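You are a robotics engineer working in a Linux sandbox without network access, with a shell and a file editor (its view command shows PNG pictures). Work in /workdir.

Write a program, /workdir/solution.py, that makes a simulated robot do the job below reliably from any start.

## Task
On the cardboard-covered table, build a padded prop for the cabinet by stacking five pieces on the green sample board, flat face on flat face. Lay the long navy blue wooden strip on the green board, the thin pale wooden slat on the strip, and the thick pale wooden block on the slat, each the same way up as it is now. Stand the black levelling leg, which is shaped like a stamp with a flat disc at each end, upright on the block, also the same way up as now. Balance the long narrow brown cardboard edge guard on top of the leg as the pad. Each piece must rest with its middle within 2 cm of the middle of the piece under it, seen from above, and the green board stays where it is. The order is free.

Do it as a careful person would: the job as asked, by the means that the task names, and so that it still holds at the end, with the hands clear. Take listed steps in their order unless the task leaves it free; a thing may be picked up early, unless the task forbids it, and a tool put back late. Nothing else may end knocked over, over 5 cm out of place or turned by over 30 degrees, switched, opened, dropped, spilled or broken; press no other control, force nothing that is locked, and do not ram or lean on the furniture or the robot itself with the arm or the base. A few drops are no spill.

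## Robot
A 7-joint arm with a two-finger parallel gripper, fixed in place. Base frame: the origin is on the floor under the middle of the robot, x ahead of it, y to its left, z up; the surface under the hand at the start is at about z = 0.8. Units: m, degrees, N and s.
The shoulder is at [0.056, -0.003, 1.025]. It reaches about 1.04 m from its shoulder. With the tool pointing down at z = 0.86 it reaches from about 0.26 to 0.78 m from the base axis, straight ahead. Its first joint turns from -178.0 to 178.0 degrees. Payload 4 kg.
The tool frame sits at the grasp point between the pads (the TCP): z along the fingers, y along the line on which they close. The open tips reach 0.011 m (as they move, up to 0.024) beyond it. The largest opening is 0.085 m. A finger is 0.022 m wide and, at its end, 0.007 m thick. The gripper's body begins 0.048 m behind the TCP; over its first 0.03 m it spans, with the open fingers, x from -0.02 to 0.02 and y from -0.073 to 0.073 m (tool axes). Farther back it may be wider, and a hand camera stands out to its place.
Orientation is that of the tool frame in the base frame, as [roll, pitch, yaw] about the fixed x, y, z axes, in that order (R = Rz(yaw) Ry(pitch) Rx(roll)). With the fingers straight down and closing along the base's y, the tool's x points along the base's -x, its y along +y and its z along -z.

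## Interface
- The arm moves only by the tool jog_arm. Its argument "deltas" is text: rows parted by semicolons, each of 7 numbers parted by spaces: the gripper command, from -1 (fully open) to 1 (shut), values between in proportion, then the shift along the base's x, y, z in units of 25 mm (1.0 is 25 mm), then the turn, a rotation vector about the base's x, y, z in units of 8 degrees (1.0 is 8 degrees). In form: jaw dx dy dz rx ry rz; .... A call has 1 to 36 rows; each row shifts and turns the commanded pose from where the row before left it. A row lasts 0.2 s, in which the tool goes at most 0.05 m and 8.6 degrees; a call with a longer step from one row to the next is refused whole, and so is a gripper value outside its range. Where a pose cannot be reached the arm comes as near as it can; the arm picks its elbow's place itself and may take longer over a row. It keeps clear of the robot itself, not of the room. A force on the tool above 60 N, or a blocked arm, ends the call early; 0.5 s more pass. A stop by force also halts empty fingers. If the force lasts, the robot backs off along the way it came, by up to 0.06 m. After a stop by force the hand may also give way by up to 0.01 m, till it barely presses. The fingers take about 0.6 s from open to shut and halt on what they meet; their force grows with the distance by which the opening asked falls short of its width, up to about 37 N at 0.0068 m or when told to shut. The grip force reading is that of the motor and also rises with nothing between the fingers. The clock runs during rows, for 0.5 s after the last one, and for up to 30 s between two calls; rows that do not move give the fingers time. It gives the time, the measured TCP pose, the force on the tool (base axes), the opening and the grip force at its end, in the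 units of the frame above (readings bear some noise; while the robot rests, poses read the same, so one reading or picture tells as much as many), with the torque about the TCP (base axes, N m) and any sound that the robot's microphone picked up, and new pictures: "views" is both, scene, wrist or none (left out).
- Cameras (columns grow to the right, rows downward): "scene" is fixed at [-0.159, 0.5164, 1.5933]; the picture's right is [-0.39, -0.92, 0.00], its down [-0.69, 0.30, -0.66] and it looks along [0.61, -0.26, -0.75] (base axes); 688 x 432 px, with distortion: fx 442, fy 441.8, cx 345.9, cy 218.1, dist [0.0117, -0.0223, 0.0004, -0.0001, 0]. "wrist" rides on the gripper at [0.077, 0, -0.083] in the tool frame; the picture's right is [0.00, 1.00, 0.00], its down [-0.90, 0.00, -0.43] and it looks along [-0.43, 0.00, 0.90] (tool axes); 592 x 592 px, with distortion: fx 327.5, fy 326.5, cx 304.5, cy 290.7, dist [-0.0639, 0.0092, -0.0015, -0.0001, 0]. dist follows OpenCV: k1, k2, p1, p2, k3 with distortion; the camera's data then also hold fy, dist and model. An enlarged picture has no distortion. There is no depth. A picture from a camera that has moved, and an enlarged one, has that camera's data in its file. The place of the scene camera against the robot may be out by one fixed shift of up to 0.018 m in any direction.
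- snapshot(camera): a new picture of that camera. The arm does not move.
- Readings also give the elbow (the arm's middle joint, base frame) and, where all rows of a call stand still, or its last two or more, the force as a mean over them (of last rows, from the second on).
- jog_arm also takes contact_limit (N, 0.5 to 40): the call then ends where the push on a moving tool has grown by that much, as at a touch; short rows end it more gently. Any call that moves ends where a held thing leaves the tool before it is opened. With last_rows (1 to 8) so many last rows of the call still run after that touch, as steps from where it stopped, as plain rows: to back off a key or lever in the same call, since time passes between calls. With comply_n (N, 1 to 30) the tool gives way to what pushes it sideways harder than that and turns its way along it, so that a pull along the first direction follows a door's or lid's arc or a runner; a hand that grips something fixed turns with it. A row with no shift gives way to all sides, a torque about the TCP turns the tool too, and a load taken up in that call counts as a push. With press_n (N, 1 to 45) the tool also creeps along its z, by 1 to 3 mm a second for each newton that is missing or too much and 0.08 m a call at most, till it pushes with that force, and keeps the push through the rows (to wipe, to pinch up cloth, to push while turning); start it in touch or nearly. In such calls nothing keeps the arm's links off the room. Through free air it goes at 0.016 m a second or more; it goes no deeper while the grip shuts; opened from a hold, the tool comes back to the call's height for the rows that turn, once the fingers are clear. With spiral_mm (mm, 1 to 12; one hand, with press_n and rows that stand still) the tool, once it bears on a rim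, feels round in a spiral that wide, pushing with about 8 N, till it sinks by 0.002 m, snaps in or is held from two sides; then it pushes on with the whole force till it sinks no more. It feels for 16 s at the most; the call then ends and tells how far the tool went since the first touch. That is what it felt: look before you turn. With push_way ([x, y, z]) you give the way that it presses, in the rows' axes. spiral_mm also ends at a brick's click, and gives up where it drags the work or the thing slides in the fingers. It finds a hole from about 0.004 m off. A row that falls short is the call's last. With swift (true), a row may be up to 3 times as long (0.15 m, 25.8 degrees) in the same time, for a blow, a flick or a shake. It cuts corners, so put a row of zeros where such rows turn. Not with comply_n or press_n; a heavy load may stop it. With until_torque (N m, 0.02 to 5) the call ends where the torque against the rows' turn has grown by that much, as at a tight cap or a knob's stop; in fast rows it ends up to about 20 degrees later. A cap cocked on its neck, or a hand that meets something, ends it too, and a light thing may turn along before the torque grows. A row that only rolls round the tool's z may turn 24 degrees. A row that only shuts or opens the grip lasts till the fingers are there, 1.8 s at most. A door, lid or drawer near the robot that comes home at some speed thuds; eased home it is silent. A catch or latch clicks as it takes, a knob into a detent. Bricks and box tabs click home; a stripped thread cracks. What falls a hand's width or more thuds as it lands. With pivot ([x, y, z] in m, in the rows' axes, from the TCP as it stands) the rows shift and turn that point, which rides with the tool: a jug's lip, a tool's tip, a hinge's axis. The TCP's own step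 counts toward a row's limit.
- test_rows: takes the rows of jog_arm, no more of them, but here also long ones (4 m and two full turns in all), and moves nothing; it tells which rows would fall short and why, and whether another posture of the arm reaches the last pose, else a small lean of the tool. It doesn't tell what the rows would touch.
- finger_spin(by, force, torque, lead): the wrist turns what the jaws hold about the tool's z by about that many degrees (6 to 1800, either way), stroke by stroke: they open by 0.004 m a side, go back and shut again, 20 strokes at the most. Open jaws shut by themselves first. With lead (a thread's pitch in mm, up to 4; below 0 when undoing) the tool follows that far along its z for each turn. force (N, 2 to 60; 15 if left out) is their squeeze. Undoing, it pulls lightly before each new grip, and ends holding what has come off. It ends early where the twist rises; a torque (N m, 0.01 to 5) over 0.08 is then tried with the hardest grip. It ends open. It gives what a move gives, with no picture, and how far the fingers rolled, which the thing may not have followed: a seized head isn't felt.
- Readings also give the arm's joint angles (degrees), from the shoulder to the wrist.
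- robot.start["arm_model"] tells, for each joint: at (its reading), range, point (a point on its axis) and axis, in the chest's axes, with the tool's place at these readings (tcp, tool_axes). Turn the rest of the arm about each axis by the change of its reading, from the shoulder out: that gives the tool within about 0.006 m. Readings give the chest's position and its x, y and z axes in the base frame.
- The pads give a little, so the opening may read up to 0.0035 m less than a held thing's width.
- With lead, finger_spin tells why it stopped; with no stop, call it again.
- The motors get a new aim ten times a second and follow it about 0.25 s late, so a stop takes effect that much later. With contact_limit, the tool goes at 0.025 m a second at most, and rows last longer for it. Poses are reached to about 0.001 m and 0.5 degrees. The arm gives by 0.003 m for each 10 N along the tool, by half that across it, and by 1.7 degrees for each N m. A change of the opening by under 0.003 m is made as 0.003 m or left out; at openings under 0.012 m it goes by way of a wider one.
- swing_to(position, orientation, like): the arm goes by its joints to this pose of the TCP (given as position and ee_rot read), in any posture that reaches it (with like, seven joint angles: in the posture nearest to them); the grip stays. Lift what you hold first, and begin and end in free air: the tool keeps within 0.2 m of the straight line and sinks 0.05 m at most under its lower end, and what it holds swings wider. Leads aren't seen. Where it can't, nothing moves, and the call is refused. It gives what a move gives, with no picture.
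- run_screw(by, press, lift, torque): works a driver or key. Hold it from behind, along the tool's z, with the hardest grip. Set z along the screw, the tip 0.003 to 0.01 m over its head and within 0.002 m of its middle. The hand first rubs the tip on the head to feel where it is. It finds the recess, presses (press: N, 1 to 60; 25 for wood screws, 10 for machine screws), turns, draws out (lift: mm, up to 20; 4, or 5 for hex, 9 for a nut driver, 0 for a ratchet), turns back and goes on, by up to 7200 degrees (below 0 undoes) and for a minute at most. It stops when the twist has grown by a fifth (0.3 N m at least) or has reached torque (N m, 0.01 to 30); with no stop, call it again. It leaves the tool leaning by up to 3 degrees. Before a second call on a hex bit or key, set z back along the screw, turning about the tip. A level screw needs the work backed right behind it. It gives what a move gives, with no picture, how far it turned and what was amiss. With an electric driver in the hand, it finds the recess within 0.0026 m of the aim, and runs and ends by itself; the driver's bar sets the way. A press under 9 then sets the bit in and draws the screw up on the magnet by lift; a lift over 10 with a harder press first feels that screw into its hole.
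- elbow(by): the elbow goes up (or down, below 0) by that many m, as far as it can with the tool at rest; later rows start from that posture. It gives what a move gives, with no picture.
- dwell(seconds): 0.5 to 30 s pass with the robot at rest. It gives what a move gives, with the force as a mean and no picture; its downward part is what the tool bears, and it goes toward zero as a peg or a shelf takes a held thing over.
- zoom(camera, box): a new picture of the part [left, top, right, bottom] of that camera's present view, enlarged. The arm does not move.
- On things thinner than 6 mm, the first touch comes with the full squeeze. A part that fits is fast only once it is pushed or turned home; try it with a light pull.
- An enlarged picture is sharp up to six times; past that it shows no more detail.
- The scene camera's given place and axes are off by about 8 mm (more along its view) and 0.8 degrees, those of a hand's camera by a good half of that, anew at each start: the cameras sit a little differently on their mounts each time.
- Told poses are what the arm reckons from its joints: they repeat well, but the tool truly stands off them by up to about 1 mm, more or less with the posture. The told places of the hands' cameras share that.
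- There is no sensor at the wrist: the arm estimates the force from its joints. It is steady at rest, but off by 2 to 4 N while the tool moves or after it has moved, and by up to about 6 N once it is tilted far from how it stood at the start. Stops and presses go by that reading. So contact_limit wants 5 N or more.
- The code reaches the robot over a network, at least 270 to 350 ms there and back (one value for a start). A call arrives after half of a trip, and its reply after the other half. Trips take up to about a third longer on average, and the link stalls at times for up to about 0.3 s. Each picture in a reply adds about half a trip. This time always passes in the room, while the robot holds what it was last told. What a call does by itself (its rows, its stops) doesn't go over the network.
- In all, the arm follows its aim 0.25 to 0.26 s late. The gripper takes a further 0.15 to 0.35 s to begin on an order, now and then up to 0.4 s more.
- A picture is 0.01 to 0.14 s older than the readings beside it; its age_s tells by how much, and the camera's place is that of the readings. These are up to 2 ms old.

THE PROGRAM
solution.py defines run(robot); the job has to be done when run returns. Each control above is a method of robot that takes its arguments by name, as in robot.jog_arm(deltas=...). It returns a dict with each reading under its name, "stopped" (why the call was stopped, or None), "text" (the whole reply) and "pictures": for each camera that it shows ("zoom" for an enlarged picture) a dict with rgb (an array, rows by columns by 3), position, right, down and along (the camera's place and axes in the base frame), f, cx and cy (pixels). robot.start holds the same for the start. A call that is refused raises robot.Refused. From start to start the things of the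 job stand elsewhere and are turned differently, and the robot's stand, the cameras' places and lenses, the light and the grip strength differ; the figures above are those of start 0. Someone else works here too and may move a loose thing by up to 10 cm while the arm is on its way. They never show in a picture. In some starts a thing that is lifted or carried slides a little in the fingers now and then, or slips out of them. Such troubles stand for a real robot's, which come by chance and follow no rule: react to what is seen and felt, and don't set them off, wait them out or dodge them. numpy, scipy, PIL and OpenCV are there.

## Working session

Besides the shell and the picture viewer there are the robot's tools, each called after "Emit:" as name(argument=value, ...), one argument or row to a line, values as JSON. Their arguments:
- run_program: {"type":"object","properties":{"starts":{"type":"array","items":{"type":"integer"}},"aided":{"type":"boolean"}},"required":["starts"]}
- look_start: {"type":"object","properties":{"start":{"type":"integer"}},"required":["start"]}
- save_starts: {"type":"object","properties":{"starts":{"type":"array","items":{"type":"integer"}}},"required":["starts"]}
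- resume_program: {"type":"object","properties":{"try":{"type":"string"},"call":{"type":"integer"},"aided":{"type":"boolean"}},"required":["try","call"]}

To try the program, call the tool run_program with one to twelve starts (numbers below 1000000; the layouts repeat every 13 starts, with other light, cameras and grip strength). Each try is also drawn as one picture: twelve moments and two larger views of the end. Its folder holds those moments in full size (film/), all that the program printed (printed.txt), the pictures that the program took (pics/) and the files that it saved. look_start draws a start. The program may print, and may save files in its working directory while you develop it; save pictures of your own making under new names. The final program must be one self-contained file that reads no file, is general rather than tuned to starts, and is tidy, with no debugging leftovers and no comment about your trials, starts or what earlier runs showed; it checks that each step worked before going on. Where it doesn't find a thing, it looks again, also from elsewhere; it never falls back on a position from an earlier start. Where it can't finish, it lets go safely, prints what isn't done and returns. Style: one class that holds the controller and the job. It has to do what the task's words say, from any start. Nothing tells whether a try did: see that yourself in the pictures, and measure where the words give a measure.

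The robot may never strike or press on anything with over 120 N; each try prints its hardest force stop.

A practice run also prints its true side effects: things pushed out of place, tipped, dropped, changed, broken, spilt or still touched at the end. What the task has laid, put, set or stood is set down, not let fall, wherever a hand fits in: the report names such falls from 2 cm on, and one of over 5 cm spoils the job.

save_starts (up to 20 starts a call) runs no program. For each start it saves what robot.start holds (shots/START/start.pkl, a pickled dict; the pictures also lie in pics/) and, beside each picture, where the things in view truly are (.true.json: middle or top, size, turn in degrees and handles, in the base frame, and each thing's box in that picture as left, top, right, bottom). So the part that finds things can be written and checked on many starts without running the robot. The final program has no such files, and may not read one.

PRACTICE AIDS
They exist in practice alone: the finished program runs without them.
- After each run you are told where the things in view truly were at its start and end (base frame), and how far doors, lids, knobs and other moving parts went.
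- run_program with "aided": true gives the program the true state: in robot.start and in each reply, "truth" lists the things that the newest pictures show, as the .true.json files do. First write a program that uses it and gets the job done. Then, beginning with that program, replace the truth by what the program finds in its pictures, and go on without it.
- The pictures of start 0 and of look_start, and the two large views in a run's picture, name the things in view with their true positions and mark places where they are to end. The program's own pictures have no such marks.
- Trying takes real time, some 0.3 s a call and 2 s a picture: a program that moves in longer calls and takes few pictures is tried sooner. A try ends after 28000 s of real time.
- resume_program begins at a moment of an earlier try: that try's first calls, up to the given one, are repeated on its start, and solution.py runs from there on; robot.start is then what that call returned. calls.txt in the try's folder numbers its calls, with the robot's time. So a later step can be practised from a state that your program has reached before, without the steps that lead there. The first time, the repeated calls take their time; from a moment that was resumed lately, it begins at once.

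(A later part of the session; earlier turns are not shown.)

```bash
cd /workdir && cat src/f_job.py
```

```text
# ---------------------------------------------------------------- the job

class PropBuilder:
    """Drives the robot and builds the stack. A step that fails raises RuntimeError."""

    HOVER = 0.1  # the hand comes to a grip, and leaves it, along its own axis from this far
    # Views round the table: bearing, radius, height, yaw against the bearing, lean.
    SWEEP = [(0, 0.42, 1.18, 150, -5), (20, 0.46, 1.18, 90, 10), (25, 0.5, 1.2, 0, 22),
             (0, 0.5, 1.22, 0, 25), (-25, 0.5, 1.2, 0, 22), (-20, 0.46, 1.18, -90, 10)]

    def __init__(self, robot):
        self.robot = robot
        self.reading = robot.start
        self.arm = make_arm(robot.start)
        self.opening = FULL_OPENING  # as asked of the fingers
        self.mount, self.tint, self.level = np.eye(4), np.zeros(2), 0.8
        scene = robot.start["pictures"]["scene"]
        work = on_level(scene["position"], scene["along"], self.level)
        self.bearing = self.bearing_of(work)[0]  # of the middle of the work
        self.area = None  # the part of the table that the pieces covered at first
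        self.room = None
        self.leeway = 0.0  # how far plans may reach into the room's map, which overstates things
        self.at = {}  # pose of each piece, as last seen
        self.grasp = None  # the latest grip, which is the tool's pose in the piece's frame
        self.tried = []  # the tool's poses at earlier grips; a second try prefers another
        self.held = None  # name of the piece in the hand

    # ---- moving

    @property
    def tool(self):
        return tool_pose(self.reading)

    def jog(self, poses, look=False, **options):
        """Runs through the poses, one a row; tells whether a stop cut that short."""
        rows = []
        for shift, swing in map(difference, [self.tool] + poses, poses):
            row = (1 - 2 * self.opening / FULL_OPENING, *shift / 0.025, *np.degrees(swing) / 8)
            rows.append(" ".join(f"{value:.4f}" for value in row))
        while rows:
            batch, rows = rows[:36], rows[36:]
            if look and not rows:
                options["views"] = "wrist"
            self.reading = self.robot.jog_arm(deltas=";".join(batch), **options)
            self.check_hold()
            if self.reading["stopped"]:
                return True
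        return False

    def move(self, target, look=False):
        """Goes straight to a pose through free air; with `look`, returns the view there."""
        if self.jog(path(self.tool, target, 0.04, ease=True) + [target], look):
            raise RuntimeError(f"the arm was stopped: {self.reading['stopped']}")
        distance, angle = apart(self.tool, target)
        if distance > 0.012 or angle > 5:
            raise RuntimeError("the arm fell short of its aim")
        return self.view(self.reading) if look else None

    def set_opening(self, opening, look=False):
        self.opening = opening
        self.jog([self.tool] * 2, look)

    def fingers_empty(self):
        force, width = self.reading["grasp_force"], self.reading["grip_width"]
        return force < 3 or width < self.grasp.width - 0.01

    def check_hold(self):
        stop = self.reading["stopped"] or ""
        if self.held and (self.fingers_empty() or "left the tool" in stop):
            name, self.held = self.held, None
            del self.at[name]
            raise RuntimeError(f"the {name} slipped out of the fingers")

    def polar(self, bearing, radius, height):
        return np.r_[self.arm.pivots[0, :2] + radius * direction(bearing)[:2], height]

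    def bearing_of(self, place):
        """Bearing and radius of a place, from the arm's first joint."""
        offset = place[:2] - self.arm.pivots[0, :2]
        return heading(offset), np.linalg.norm(offset)

    def staging(self, tool):
        """The pose high over the table from which the hand comes down to `tool`."""
        bearing, radius = self.bearing_of(tool[:3, 3])
        if tool[2, 2] > -0.6:
            return pose(tool[:3, :3], self.polar(bearing, np.clip(radius, 0.45, 0.55), 1.13))
        return pose(tool_axes(heading(tool[:3, 1]) + 90, 0),
                    self.polar(bearing, np.clip(radius, 0.38, 0.47), 1.14))

    def leave_mast(self):
        """Brings the arm out from under the head of the mast, without rising."""
        bearing, radius = self.bearing_of(self.tool[:3, 3])
        if bearing > 65:
            place = self.polar(55, max(radius, 0.4), self.tool[2, 3])
            self.jog(path(self.tool, pose(self.tool[:3, :3], place), 0.03, ease=True))

    def rise(self):
        """Draws the hand up from between the things on the table."""
        if self.tool[2, 3] < 1.12:
            self.jog(path(self.tool, self.staging(self.tool), 0.04, ease=True))

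    def swing(self, target):
        """Goes to a pose high over the table, into the posture with the elbow up. Where the
        swing there is refused, it goes by way of a pose farther out or with the fingers down."""
        self.rise()
        bearing, _ = self.bearing_of(target[:3, 3])
        stops = [shifted(target, out * direction(bearing)) for out in (0, 0.03, 0.06, 0.09)]
        fingers_down = tool_axes(heading(target[:3, 1]) + 90, 0)
        for stop in stops + [pose(fingers_down, self.polar(bearing, 0.47, 1.14))]:
            joints = posture(self.arm, stop)
            angles = Rotation.from_matrix(stop[:3, :3]).as_euler("xyz", degrees=True)
            with suppress(self.robot.Refused):
                if joints is not None:
                    self.reading = self.robot.swing_to(
                        position=stop[:3, 3].tolist(), orientation=angles.tolist(),
                        like=np.degrees(joints).tolist())
                    break
        if apart(self.tool, target)[0] > 0.012:
            self.move(target)

    # ---- looking

    def view(self, reading):
        view = make_view(reading, self.mount)
        balance(view, self.tint)
        return view

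    def tour(self, stations):
        """Takes a picture at each station and returns the readings."""
        limit = 72  # beyond this bearing the raised arm would meet the mast
        poses = [pose(tool_axes(bearing + yaw, lean), self.polar(min(bearing, limit), radius, z))
                 for bearing, radius, z, yaw, lean in stations]
        self.swing(poses[0])
        self.opening = FULL_OPENING
        readings = []
        for target in poses:
            if not self.jog(path(self.tool, target, 0.045, ease=True) + [target] * 2, look=True):
                readings.append(self.reading)
        if len(readings) < 2:
            raise RuntimeError("the arm was stopped on its way round the table")
        return readings

    def sweep(self, bearing):
        return self.tour([(bearing + station[0], *station[1:]) for station in self.SWEEP])

    def survey(self):
        """Calibrates the hand camera, finds all pieces and maps what else is on the table."""
        self.leave_mast()
        expected, readings = dict(self.at), []
        for offset in (0, 25, -25, 60, -60, 0):
            swept = self.bearing + (offset if self.missing() else 0)
            readings += self.sweep(swept)
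            views = [self.view(reading) for reading in readings]
            self.mount, self.level = calibrate(views[-12:], self.level) or (self.mount, self.level)
            self.tint = table_tint(views)
            views = [self.view(reading) for reading in readings]
            self.review(views[-len(self.SWEEP):], expected)
            if len(self.at) > 1 and self.room is None:
                self.bearing, _ = self.bearing_of(np.mean(list(self.at.values()), 0)[:3, 3])
            if not self.missing() and abs(wrap(self.bearing - swept)) < 15:
                break
        self.require_all()
        self.room = map_room(views, self.level, self.at)
        if self.area is None:
            places = np.vstack([to_outer(self.at[name], PIECES[name].points) for name in ORDER])
            self.area = cv2.convexHull(places[:, :2].astype(np.float32))

    def take_stock(self):
        """Looks at the place before the fingers from three sides, and farther afield if a piece
        is missing."""
        bearing, radius = self.bearing_of(backed(self.tool, -0.15)[:3, 3])
        station = np.clip(radius - 0.12, 0.37, 0.5)
        lean = np.clip(np.degrees(np.arctan2(radius - station - 0.06, 0.45)) + 14, 5, 32)
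        sides = min(bearing, 50) + np.array([20, -20, 0])
        readings = self.tour([(side, station, 1.19, bearing - side, lean) for side in sides])
        expected = dict(self.at)
        for offset in (0, 30, -30, None):
            views = [self.view(reading) for reading in readings]
            self.review(views, expected)
            self.check_way_up(views)
            if offset is None or not self.missing():
                break
            readings = self.sweep(self.bearing + offset)
        self.require_all()

    def missing(self):
        return [name for name in ORDER if name not in self.at]

    def require_all(self):
        if self.missing():
            raise LookupError("not found: " + ", ".join(self.missing()))

    def others(self, *names):
        return {name: frame for name, frame in self.at.items() if name not in names}

    def measure(self, name, guess, views, height=0.0015, tilt=0.4, reach=0.014):
        """Fits a piece that is at rest; a fit far from the guess has to be clearly better."""
        spin = 0.01 if name == "leg" and guess[2, 2] > 0.7 else 20
        near, far = (fit(name, guess, views, self.others(name),
                         (0.05, 0.05, height, tilt, tilt, spin), span) for span in (0.004, reach))
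        return far if far.overall > near.overall + 0.05 or far.match > near.match + 0.15 else near

    def measure_leaning(self, name, guess, views):
        """Fits a piece that may be tilted. A slight tilt with nothing to lean on stems from an
        edge that is lost in shadow, and is taken out again."""
        found = self.measure(name, guess, views, 0.02, 12, 0.025)
        tilt = np.cross(found.frame[:3, :3] @ guess[2, :3], UP)
        props = {other: frame for other, frame in self.others(name).items()
                 if top(other, frame) > bottom(name, guess) + 0.005}
        if np.linalg.norm(tilt) < 0.2 and not self.bears_on(name, found.frame, props):
            level = pose(rotation(tilt) @ found.frame[:3, :3], found.frame[:3, 3])
            found.frame = self.measure(name, level, views, 0.003).frame
        return found

    def review(self, views, expected):
        """Measures the pieces again, from the top down, and searches for those that moved.
        One that hides under the next piece of the stack is still where it was `expected`."""
        for name in sorted(self.at, key=lambda name: -self.at[name][2, 3]):
            found = self.measure(name, self.at[name], views, height=0.003)
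            if found.match > 0.65 and found.support > 3:
                self.at[name] = found.frame
            elif found.visible > 6 and not self.load_on(name):
                del self.at[name]
        for name in ORDER * 2:
            if name not in self.at:
                self.search(name, views, [expected[name]] if name in expected else [])
        for name, above in zip(ORDER, ORDER[1:]):
            if name in expected and name not in self.at:
                self.at[name] = expected[name]
                if not self.seated(above, 0.02):
                    del self.at[name]

    def check_way_up(self, views):
        """The block's outline is the same upside down, but only its top bears a cross."""
        if "block" in self.at and not self.load_on("block"):
            frames = self.at["block"], self.at["block"] @ pose(turn("y", 180))
            on_top, beneath = (cross_shown(frame, views, self.others("block")) for frame in frames)
            if on_top < 0.2 or (np.isnan(on_top) and beneath > 0.3):
                self.at["block"] = frames[1]

    def search(self, name, views, guesses):
        """Looks for a piece on the table and on the others: upright, fallen over or, if that
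        fits clearly better, leaning on something."""
        floors = [(self.level + 0.002, self.polar(self.bearing, 0.55, 0), 0.6)]
        floors += [(top(other, frame), frame[:3, 3], 0.08) for other, frame in self.at.items()
                   if ORDER.index(other) < ORDER.index(name)]
        fits, leaning = [self.measure(name, guess, views, 0.003) for guess in guesses], []
        for axes, floor in product(PIECES[name].stances, floors):
            for guess in candidates(name, views, axes, *floor):
                guesses.append(guess)
                fits.append(self.measure(name, guess, views, 0.003))
            if any(found.match > 0.8 and self.plausible(name, found) for found in fits):
                break
        else:
            leaning = [self.measure_leaning(name, guess, views) for guess in guesses]
        scored = [(found.match - handicap, found.frame)
                  for handicap, group in ((0, fits), (0.07, leaning))
                  for found in group if self.plausible(name, found)]
        if scored:
            self.at[name] = max(scored, key=lambda entry: entry[0])[1]

    def plausible(self, name, found):
        """A good fit that sinks neither into the table nor into another piece."""
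        points = to_outer(found.frame, PIECES[name].points)
        return (found.match > 0.62 and found.support > 5 and points[:, 2].min() > self.level - 0.008
                and self.piece_distance(points, self.others(name)) > -0.006)

    # ---- what lies where

    @staticmethod
    def piece_distance(points, pieces):
        return min((distance_to(PIECES[name].parts, to_inner(frame, points)).min()
                    for name, frame in pieces.items()), default=1.0)

    def inside_area(self, place):
        """How far a place lies within the area that the pieces covered at first."""
        return cv2.pointPolygonTest(self.area, tuple(place[:2]), True)

    def bears_on(self, name, frame, pieces):
        """Whether a piece at this pose lies on any of these."""
        points = to_outer(frame, PIECES[name].points)
        sunk = np.vstack([points - depth * UP for depth in (0.004, 0.008, 0.012)])
        return self.piece_distance(sunk, pieces) < -0.002

    def load_on(self, name):
        """The pieces that lie on this one, and on those."""
        load = []
        for other, frame in self.others(name).items():
            if (frame[2, 3] > self.at[name][2, 3] + 0.008
                    and self.bears_on(other, frame, {name: self.at[name]})):
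                load += [other] + self.load_on(other)
        return load

    def seated(self, name, tolerance):
        """Whether a piece lies flat and centred on the one that belongs under it."""
        below = ORDER[ORDER.index(name) - 1]
        if name not in self.at or below not in self.at:
            return False
        frame = self.at[name]
        return (gap(frame, self.at[below]) < tolerance and frame[2, 2] > 0.995
< truncated lines 302-480 >
...frame, pieces = self.at[name], self.others(name)
        picks = self.plan_picks(name, frame, pieces, (0, -0.2, 0.2, -0.36, 0.36))
        return self.plan(name, picks, self.parking_targets(name, np.eye(3)), pieces)

    def plan_detour(self, name):
        """A way to put a piece aside that can't be stacked from where it lies, if possible
        into a pose from which it can."""
        frame, pieces = self.at[name], self.others(name)
        picks, fallback = self.plan_picks(name, frame, pieces, (0, -0.2, 0.2, -0.36, 0.36)), None
        for stance in PIECES[name].stances[:1 if frame[2, 2] > 0.7 else None]:
            for target in self.parking_targets(name, stance):
                plan = self.plan(name, picks, [target], pieces)
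                if plan and self.plan_stacking(name, plan.target, pieces):
                    return plan
                fallback = fallback or plan
        return fallback

    def plan_step(self, name):
        """The next move that brings a piece nearer its place, if need be by clearing the way."""
        rank, frame = ORDER.index(name), self.at[name]
        load = set(self.load_on(ORDER[rank - 1]) + self.load_on(name)) - {name}
        if load:
            return self.plan_parking(max(load, key=lambda other: self.at[other][2, 3]))
        plan = self.plan_stacking(name, frame, self.others(name))
        least = plan.cost if plan else np.inf
        for other in ORDER[rank + 1:]:
            unhindered = least > 2.5 and self.plan_stacking(name, frame, self.others(name, other))
            parking = unhindered and unhindered.cost + 1.5 < least and self.plan_parking(other)
            after = parking and self.plan_stacking(
                name, frame, {**self.others(name), other: parking.target})
            if after and after.cost + 1.2 + parking.cost / 3 < least:
                plan, least = parking, after.cost + 1.2 + parking.cost / 3
        return plan or self.plan_detour(name)

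    def plan_drag(self, name):
        """A pose of the shut fingertips on top of a flat piece, and a shift of it along the
        table to where it can be gripped; or None."""
        frame, pieces = self.at[name], self.others(name)
        bearing, _ = self.bearing_of(frame[:3, 3])
        spot = at_height(frame, top(name, frame))[:3, 3]
        tools = [backed(pose(tool_axes(bearing + yaw, lean), spot), tip_reach(0))
                 for lean in (0, 20, -20, 35, -35) for yaw in range(-150, 151, 30)]
        for distance, way in product((0.04, 0.07, 0.1), range(0, 360, 30)):
            shifts = np.linspace(0, distance, 5)[:, None] * direction(bearing + way)
            stops = [to_outer(shifted(frame, shift), PIECES[name].points) for shift in shifts]
            free = [min(self.piece_distance(points, pieces), room_distance(self.room, points).min())
                    for points in stops]
            inside = [self.inside_area(spot + shift) for shift in shifts]
            if (min(free) < min(free[0], 0.01) - 0.001 or inside[-1] < min(inside[0], 0)
                    or not self.plan_stacking(name, shifted(frame, shifts[-1]), pieces)):
                continue
            costs = [max(self.plan_reach(shifted(tool, shift), 0, pieces, spot[2])[1]
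                         for shift in shifts[::2]) for tool in tools]
            if np.isfinite(min(costs)):
                return tools[np.argmin(costs)], shifts[-1]
        return None

    def choose_plan(self, name):
        """Plans the next move, with as much room around other things as can be had."""
        for leeway in (0.005, 0.02, 0.04):
            self.leeway = leeway
            plan = self.plan_step(name)
            if plan:
                break
        return plan

    # ---- handling

    def doubt(self, trouble):
        """Breaks off a step that a close view does not bear out. Glare may spoil that view each
        time, so the third try at a spot that wider looks keep confirming goes on by touch."""
        if self.tries_at(self.tried[-1]) < 3:
            raise RuntimeError(trouble)

    def approach(self, name, grip, opening, stops):
        """Closes in on a piece, measuring it at these distances from the grip; returns the
        tool's pose at the grip."""
        self.tried.append(self.at[name] @ grip)
        self.swing(self.staging(self.tried[-1]))
        self.set_opening(opening)
        for back in stops:
            before = self.at[name]
            view = self.move(backed(before @ grip, back), look=True)
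            found = self.measure(name, before, [view])
            if agrees(found) and (back == stops[0] or gap(before, found.frame) < 0.008):
                self.at[name] = found.frame
            else:
                self.doubt(f"the {name} is not where it was")
        self.move(backed(self.at[name] @ grip, stops[-1]))
        return self.at[name] @ grip

    def drag(self, name):
        """Draws a piece out of a tight or far spot by pressing on its top. False if it can't."""
        plan = name != "leg" and self.plan_drag(name)
        if plan:
            tool, shift = plan
            tool = self.approach(name, np.linalg.inv(self.at[name]) @ tool, 0, (self.HOVER, 0.03))
            if not self.jog(path(self.tool, shifted(tool, -0.006 * UP), 0.002), contact_limit=8):
                raise RuntimeError(f"the {name} is not where it was")
            self.jog(path(self.tool, shifted(self.tool, shift), 0.003),
                     press_n=9, push_way=[0, 0, -1])
            self.at[name] = shifted(self.at[name], shift)
            self.move(backed(self.tool, 0.03))
        return bool(plan)

    def pick(self, plan):
        """Grips a piece and checks that it sits between the pads."""
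        name = plan.name
        self.grasp = grasp = SimpleNamespace(**vars(plan.pick), height=plan.height)
        stops = (self.HOVER, 0.06) if name == "leg" else (self.HOVER, 0.075, 0.04)
        grasp.tool = self.approach(name, grasp.grip, grasp.opening, stops)
        self.jog(path(self.tool, grasp.tool, 0.004) + [grasp.tool], contact_limit=8)
        if apart(self.tool, grasp.tool)[0] > 0.007:
            raise RuntimeError(f"the fingers met something on the way to the {name}")
        self.set_opening(grasp.width - CARD_SQUEEZE if name == "guard" else 0, look=True)
        if name == "guard" and self.reading["grasp_force"] < 8:
            self.set_opening(self.opening - 0.003, look=True)
        if self.fingers_empty() or not -0.007 < self.reading["grip_width"] - grasp.width < 0.004:
            raise RuntimeError(f"the grip on the {name} has the wrong width")
        self.take_hold(name, self.view(self.reading))

    def take_hold(self, name, view):
        """Notes how the gripped piece sits between the pads. It still rests where it was
        measured, which tells by how much a fit of it as a held piece errs. The black leg
        may not stand out against the fingers, so for it the grip's width has to do."""
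        in_hand = np.linalg.inv(view.tool) @ self.at[name]
        in_hand[1, 3] = 0
        self.at[name], self.grasp.grip = view.tool @ in_hand, np.linalg.inv(in_hand)
        found = fit_held(name, self.grasp.grip, view)
        if not agrees(found) and name != "leg":
            self.doubt(f"the {name} does not sit rightly in the fingers")
        self.grasp.bias = np.linalg.inv(found.frame) @ self.at[name] if agrees(found) else np.eye(4)
        self.held = name

    def measure_held(self, view):
        """Finds whether the held piece has slid or pivoted. False if the view leaves it open."""
        name, expected = self.held, view.tool @ np.linalg.inv(self.grasp.grip)
        found = fit_held(name, self.grasp.grip, view)
        if found.overall < 0.8 or found.match < 0.4:
            fits = [fit_held(name, grip, view) for grip in slipped_grips(name, self.grasp.grip)]
            best = max(fits, key=lambda other: other.overall + other.match)
            found = best if best.overall + best.match > found.overall + found.match + 0.3 else found
        if agrees(found):
            frame = min(found.frame, found.frame @ self.grasp.bias,
                        key=lambda frame: apart(frame, expected)[0])
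            self.grasp.grip = np.linalg.inv(frame) @ view.tool
        elif found.overall < 0.3 and name != "leg":
            self.doubt(f"the {name} does not sit rightly in the fingers")
        self.at[name] = view.tool @ np.linalg.inv(self.grasp.grip)
        return agrees(found)

    def held_as_planned(self, plan):
        distance, angle = apart(self.grasp.grip, plan.pick.grip)
        return distance < 0.012 and angle < 7

    def carry(self, plan):
        """Takes the held piece over its target and checks on the way that the support is
        still there. False if the piece has shifted so much that the plan no longer holds."""
        view = self.move(at_height(self.tool, plan.height), look=True)
        self.measure_held(view)
        way = path(self.tool, at_height(plan.target @ self.grasp.grip, plan.height), 0.02)
        support, stops = ORDER[ORDER.index(self.held) - 1], {len(way) - 1}
        if bottom(self.held, plan.target) > self.level + 0.006:
            stops.update([i for i, tool in enumerate(way) if self.shows(support, tool, view)][-1:])
        for i in sorted(stops):
            if not self.held_as_planned(plan):
                break
            view = self.move(way[i], look=True)
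            if self.measure_held(view) and self.shows(support, self.tool, view):
                found = self.measure(support, self.at[support], [view])
                if found.overall < 0.3 or gap(found.frame, self.at[support]) > 0.015:
                    self.doubt(f"the {support} is not where it was")
        return self.held_as_planned(plan)

    def shows(self, name, tool, view):
        """Whether enough of a piece would show past the held one with the tool at this pose."""
        future = SimpleNamespace(**vars(view))
        future.camera = tool @ np.linalg.inv(view.tool) @ view.camera
        others = {**self.others(name), self.held: tool @ np.linalg.inv(self.grasp.grip)}
        normals = outline(name, self.at[name], future, others)[1]
        return np.linalg.eigvalsh(normals[:, :2].T @ normals[:, :2]).min() > 8

    def lower(self, plan):
        """Lowers the held piece until it bears at the right height. False if it has shifted
        so much that the plan no longer holds."""
        touched = np.inf
        for _ in range(4):
            rest = plan.target @ self.grasp.grip
            self.move(shifted(rest, UP * np.clip(self.tool[2, 3] - rest[2, 3], 0.012, 0.025)))
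            close, through = shifted(rest, 0.008 * UP), shifted(rest, -0.014 * UP)
            if not self.jog(path(self.tool, close, 0.0025) + path(close, through, 0.001),
                            contact_limit=6):
                raise RuntimeError(f"there is nothing under the {self.held}")
            early = self.tool[2, 3] - rest[2, 3]
            if early < 0.003 or (early < 0.009 and abs(self.tool[2, 3] - touched) < 0.002):
                return True
            touched = self.tool[2, 3]
            self.measure_held(self.move(shifted(self.tool, 0.008 * UP), look=True))
            if not self.held_as_planned(plan):
                return False
        raise RuntimeError(f"something is in the way under the {self.held}")

    def let_go(self):
        """Opens the fingers. The leg's top disc may bear on them and would be drawn along, so
        they first ease off and sink clear of it."""
        name, self.held = self.held, None
        if name == "leg":
            self.set_opening(self.grasp.width + 0.005)
            self.jog(path(self.tool, shifted(self.tool, -0.009 * UP), 0.002), contact_limit=6)
        self.set_opening(self.grasp.opening)

    def transfer(self, plan):
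        """Moves a piece as planned and checks how it came to rest."""
        name = plan.name
        self.pick(plan)
        for _ in range(5):
            if self.carry(plan) and self.lower(plan):
                break
            plan = self.replan(plan)
        else:
            raise RuntimeError(f"the {name} keeps shifting in the fingers")
        self.at[name] = at_height(plan.target, (self.tool @ np.linalg.inv(self.grasp.grip))[2, 3])
        self.let_go()
        view = self.move(backed(self.tool, self.HOVER), look=True)
        found = self.measure(name, self.at[name], [view])
        if found.match < 0.4:
            raise RuntimeError(f"the {name} does not lie as it was put")
        self.at[name] = found.frame
        self.check_way_up([view])

    def clear_hand(self):
        """Puts a held piece back where it was picked up and draws the open hand away."""
        if self.held:
            origin, height = self.grasp.tool, max(self.tool[2, 3], self.grasp.height)
            for stop in (at_height(self.tool, height), at_height(origin, height),
                         at_height(origin, min(height, origin[2, 3] + 0.06))):
                self.jog(path(self.tool, stop, 0.03, ease=True))
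            self.jog(path(self.tool, at_height(self.tool, self.level), 0.002), contact_limit=6)
            del self.at[self.held]
        if self.grasp and self.opening < self.grasp.width:
            self.let_go()
        if self.tool[2, 3] < 1.1:
            self.jog(path(self.tool, backed(self.tool, 0.07), 0.01))

    # ---- the whole job

    def build(self):
        """Moves one piece after another; looks over the table after any trouble and at the end."""
        look = self.survey
        for _ in range(24):
            try:
                if look:
                    self.clear_hand()
                    look()
                name = self.next_piece()
                if name is None:
                    return
                plan = self.choose_plan(name)
                if plan:
                    self.transfer(plan)
                    look = None if self.next_piece() else self.take_stock
                elif look != self.survey:
                    look = self.survey
                elif self.drag(name):
                    look = self.take_stock
                else:
                    raise LookupError(f"there is no clear way to move the {name}")
            except (RuntimeError, self.robot.Refused) as trouble:
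                print(f"Looking again: {trouble}.")
                look = self.take_stock if self.room else self.survey

    def run(self):
        try:
            self.build()
        except (LookupError, ValueError) as trouble:
            print(f"Stopping: {trouble}.")
        with suppress(RuntimeError, self.robot.Refused):
            self.clear_hand()
            self.rise()
        undone = [f"the {name} is not on the {below}" for below, name in zip(ORDER, ORDER[1:])
                  if not self.seated(name, 0.02)]
        print("Not done: " + "; ".join(undone) + "." if undone else "The prop is built.")


def run(robot):
    PropBuilder(robot).run()
```

```bash
cd /workdir && sed -n 298,484p src/f_job.py
```

```text
        if name not in self.at or below not in self.at:
            return False
        frame = self.at[name]
        return (gap(frame, self.at[below]) < tolerance and frame[2, 2] > 0.995
                and abs(bottom(name, frame) - top(below, self.at[below])) < 0.008)

    def next_piece(self):
        """The lowest piece that is not in its place; one that bears others gets more leeway."""
        for name in ORDER[1:]:
            if not self.seated(name, 0.016 if self.load_on(name) else 0.01):
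                return name
        return None

    # ---- planning

    def clearance(self, tool, opening, pieces, floor):
        """Least distance of the hand from anything; fingertips may come close to `floor`."""
        tips, body = (to_outer(tool, points) for points in hand_points(opening))
        higher = {name: frame for name, frame in pieces.items() if top(name, frame) > floor + 0.003}
        return min(self.piece_distance(tips, higher), self.piece_distance(body, pieces),
                   room_distance(self.room, np.vstack([tips, body])).min() + self.leeway,
                   body[:, 2].min() - self.level, tips[:, 2].min() - self.level + 0.03)

    def follow(self, joints, poses, pieces):
        """Traces poses with the arm model: the last joint angles and a cost, or None."""
        least = 90
        for tool in poses:
            joints = solve(self.arm, joints, tool, 6)
            if joints is None:
                return None
            pivots = forward(self.arm, joints)[1]
            least = min(least, slack(self.arm, joints), 400 * (mast_distance(pivots) - 0.095))
            forearm = np.linspace(pivots[3], pivots[5], 6)
            if least < 4 or min(self.piece_distance(forearm, pieces),
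                                pivots[5, 2] - self.level) < 0.08:
                return None
        return joints, 3 * max(0, 1 - least / 22) ** 2

    @staticmethod
    def crowding(distance):
        """Cost of passing something at this distance."""
        return 4 * max(0, 1 - distance / 0.03) ** 2 if distance > 0.005 else np.inf

    def plan_reach(self, tool, opening, pieces, floor):
        """Traces the way down to a pose: the joint angles there and a cost, which may be inf."""
        hover, staging = backed(tool, self.HOVER), self.staging(tool)
        poses = path(staging, hover, 0.04) + path(hover, tool, 0.025)
        joints = posture(self.arm, staging)
        traced = joints is not None and self.follow(joints, poses, pieces)
        if not traced:
            return None, np.inf
        clearance = min(self.clearance(p, opening, pieces, floor) for p in poses)
        return traced[0], traced[1] + self.crowding(clearance) + self.tries_at(tool)

    def tries_at(self, tool):
        return sum(np.less(apart(tool, old), (0.015, 20)).all() for old in self.tried)

    def plan_picks(self, name, frame, pieces, offsets=(0,)):
        """The best grips that the hand can reach without touching anything else."""
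        picks, floor = [], bottom(name, frame)
        grips = leg_grips(frame) if name == "leg" else box_grips(name, frame, offsets)
        for tool, width, cost in grips:
            spare = 0.013 if self.leeway > 0.01 else 0.026 if tool[2, 2] < -0.6 else FULL_OPENING
            opening = min(FULL_OPENING, width + spare)
            joints, reach_cost = self.plan_reach(tool, opening, pieces, floor)
            if np.isfinite(reach_cost):
                picks.append(SimpleNamespace(
                    tool=tool, grip=np.linalg.inv(frame) @ tool, width=width, opening=opening,
                    joints=joints, cost=cost + reach_cost))
        return sorted(picks, key=lambda pick: pick.cost)[:10]

    def plan_carry(self, name, pick, target, pieces):
        """The lowest clear way from a grip to a target: the TCP's height and a cost, or None."""
        start, end = pick.tool, target @ pick.grip
        load = to_inner(pick.grip, PIECES[name].points)
        floor = max(to_outer(tool, load)[:, 2].min() for tool in (start, end))
        for lift in (0.03, 0.05, 0.075, 0.1, 0.135, 0.18, 0.24):
            height = max(start[2, 3], end[2, 3]) + lift
            lifted, above = at_height(start, height), at_height(end, height)
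            across = path(lifted, above, 0.03)
            points = np.vstack([to_outer(p, load) for p in across])
            if min(self.piece_distance(points, pieces), points[:, 2].min() - self.level,
                   room_distance(self.room, points).min() + self.leeway + 0.012) < 0.022:
                continue
            poses = path(start, lifted, 0.03) + across + path(above, end, 0.03)
            if min(self.clearance(p, pick.width, pieces, floor) for p in poses) < 0.005:
                continue
            poses += path(end, backed(end, self.HOVER), 0.03)
            traced = self.follow(pick.joints, poses, pieces)
            return traced and (height, traced[1] + 5 * lift)
        return None

    def plan(self, name, picks, targets, pieces):
        """The best grip, target and way between them, among these other pieces, or None."""
        options = []
        for pick, (target, cost) in product(picks, targets):
            end = target @ pick.grip
            wrist = np.linalg.norm(backed(end, 0.31)[:3, 3] - self.arm.pivots[1])
            if 0.27 < wrist < 0.72 and end[2, 2] < 0.2 and abs(end[2, 1]) < 0.7:
                cost += pick.cost + apart(pick.tool, end)[1] / 230 + 20 * max(0, 0.36 - wrist)
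                options.append((cost, pick, target))
        best = SimpleNamespace(cost=np.inf)
        for cost, pick, target in sorted(options, key=lambda option: option[0])[:120]:
            if cost + 0.3 > best.cost:
                break
            cost += self.crowding(min(
                self.clearance(backed(target @ pick.grip, back), pick.opening, pieces,
                               bottom(name, target)) for back in (0, 0.05, self.HOVER)))
            carry = cost < best.cost and self.plan_carry(name, pick, target, pieces)
            if carry and cost + carry[1] < best.cost:
                best = SimpleNamespace(name=name, pick=pick, target=target, targets=targets,
                                       height=carry[0], cost=cost + carry[1])
        return best if np.isfinite(best.cost) else None

    def replan(self, plan):
        """A new plan for the held piece, as it now sits in the fingers."""
        pick = SimpleNamespace(**vars(self.grasp))
        pick.tool, pick.joints = self.tool, np.radians(self.reading["joint angles"])
        plan = self.plan(self.held, [pick], plan.targets, self.others(self.held))
        if plan is None:
            raise RuntimeError(f"the {self.held} has shifted too far in the fingers")
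        return plan

    def finger_room(self, name, frame, pieces):
        """How far a piece at this pose stays from lying pieces, and from where the fingers
        will have to go to pick them up, seen from above."""
        least = 1.0
        for other, place in pieces.items():
            points = PIECES[other].points
            if ORDER.index(other) > ORDER.index(name) and other != "leg":
                reach = PIECES[other].size[1] / 2 + 0.04
                points = np.vstack([points, *product((-0.015, 0.015), (-reach, reach), [0])])
            points = to_outer(place, points)
            points[:, 2] = frame[2, 3]
            least = min(least, self.piece_distance(points, {name: frame}))
        return least

    def stack_targets(self, name, pieces):
        """Poses on top of the stack, those in line with the piece below first."""
        rank = ORDER.index(name)
        below = self.at[ORDER[rank - 1]]
        loose = {other: frame for other, frame in pieces.items() if ORDER.index(other) > rank}
        targets = []
        for angle in range(0, 360, 15):
            target = resting(name, turn("z", heading(below[:3, 0]) + angle), below[:3, 3],
                             top(ORDER[rank - 1], below))
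            cost = 0.0
            if name not in ("leg", "guard"):
                cost = (angle % 180 > 0) + abs(direction(angle)[1]) + self.crowding(
                    self.finger_room(name, target, loose) + 0.002)
            if np.isfinite(cost):
                targets.append((target, cost))
        return targets

    def parking_targets(self, name, stance):
        """Roomy poses on plain table, within the area that the pieces covered at first."""
        pieces, board = self.others(name), self.at["board"]
        targets, bearings = [], self.bearing + np.arange(-40, 41, 4)
        for bearing, radius in product(bearings, np.arange(0.38, 0.66, 0.03)):
            place = self.polar(bearing, radius, 0)
            if self.inside_area(place) < 0:
                continue
            for yaw in range(0, 180, 30):
                target = resting(name, turn("z", bearing + yaw) @ stance, place, self.level)
                points = to_outer(target, PIECES[name].points)
                free = min(self.finger_room(name, target, pieces),
                           room_distance(self.room, points).min(),
                           np.linalg.norm((points - board[:3, 3])[:, :2], axis=1).min() - 0.085)
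                cells = np.round((points - self.room.origin)[:, :2] / self.room.cell).astype(int)
                marked = (self.room.plain[tuple(cells.T)] < 0.005).mean()
                if free > 0.012 and gap(target, self.at[name]) > 0.03:
                    targets.append((target, 4 * max(0, 1 - free / 0.07) ** 2 + 4 * marked
                                    + gap(target, self.at[name])))
        targets = sorted(targets, key=lambda target: target[1])[:18]
        return targets + [(pose(turn("z", 180) @ t[:3, :3], t[:3, 3]), cost) for t, cost in targets]

    def plan_stacking(self, name, frame, pieces):
        return self.plan(name, self.plan_picks(name, frame, pieces),
                         self.stack_targets(name, pieces), pieces)

    def plan_parking(self, name):
        """A way to put a piece aside."""
        frame, pieces = self.at[name], self.others(name)
        picks = self.plan_picks(name, frame, pieces, (0, -0.2, 0.2, -0.36, 0.36))
        return self.plan(name, picks, self.parking_targets(name, np.eye(3)), pieces)

    def plan_detour(self, name):
```

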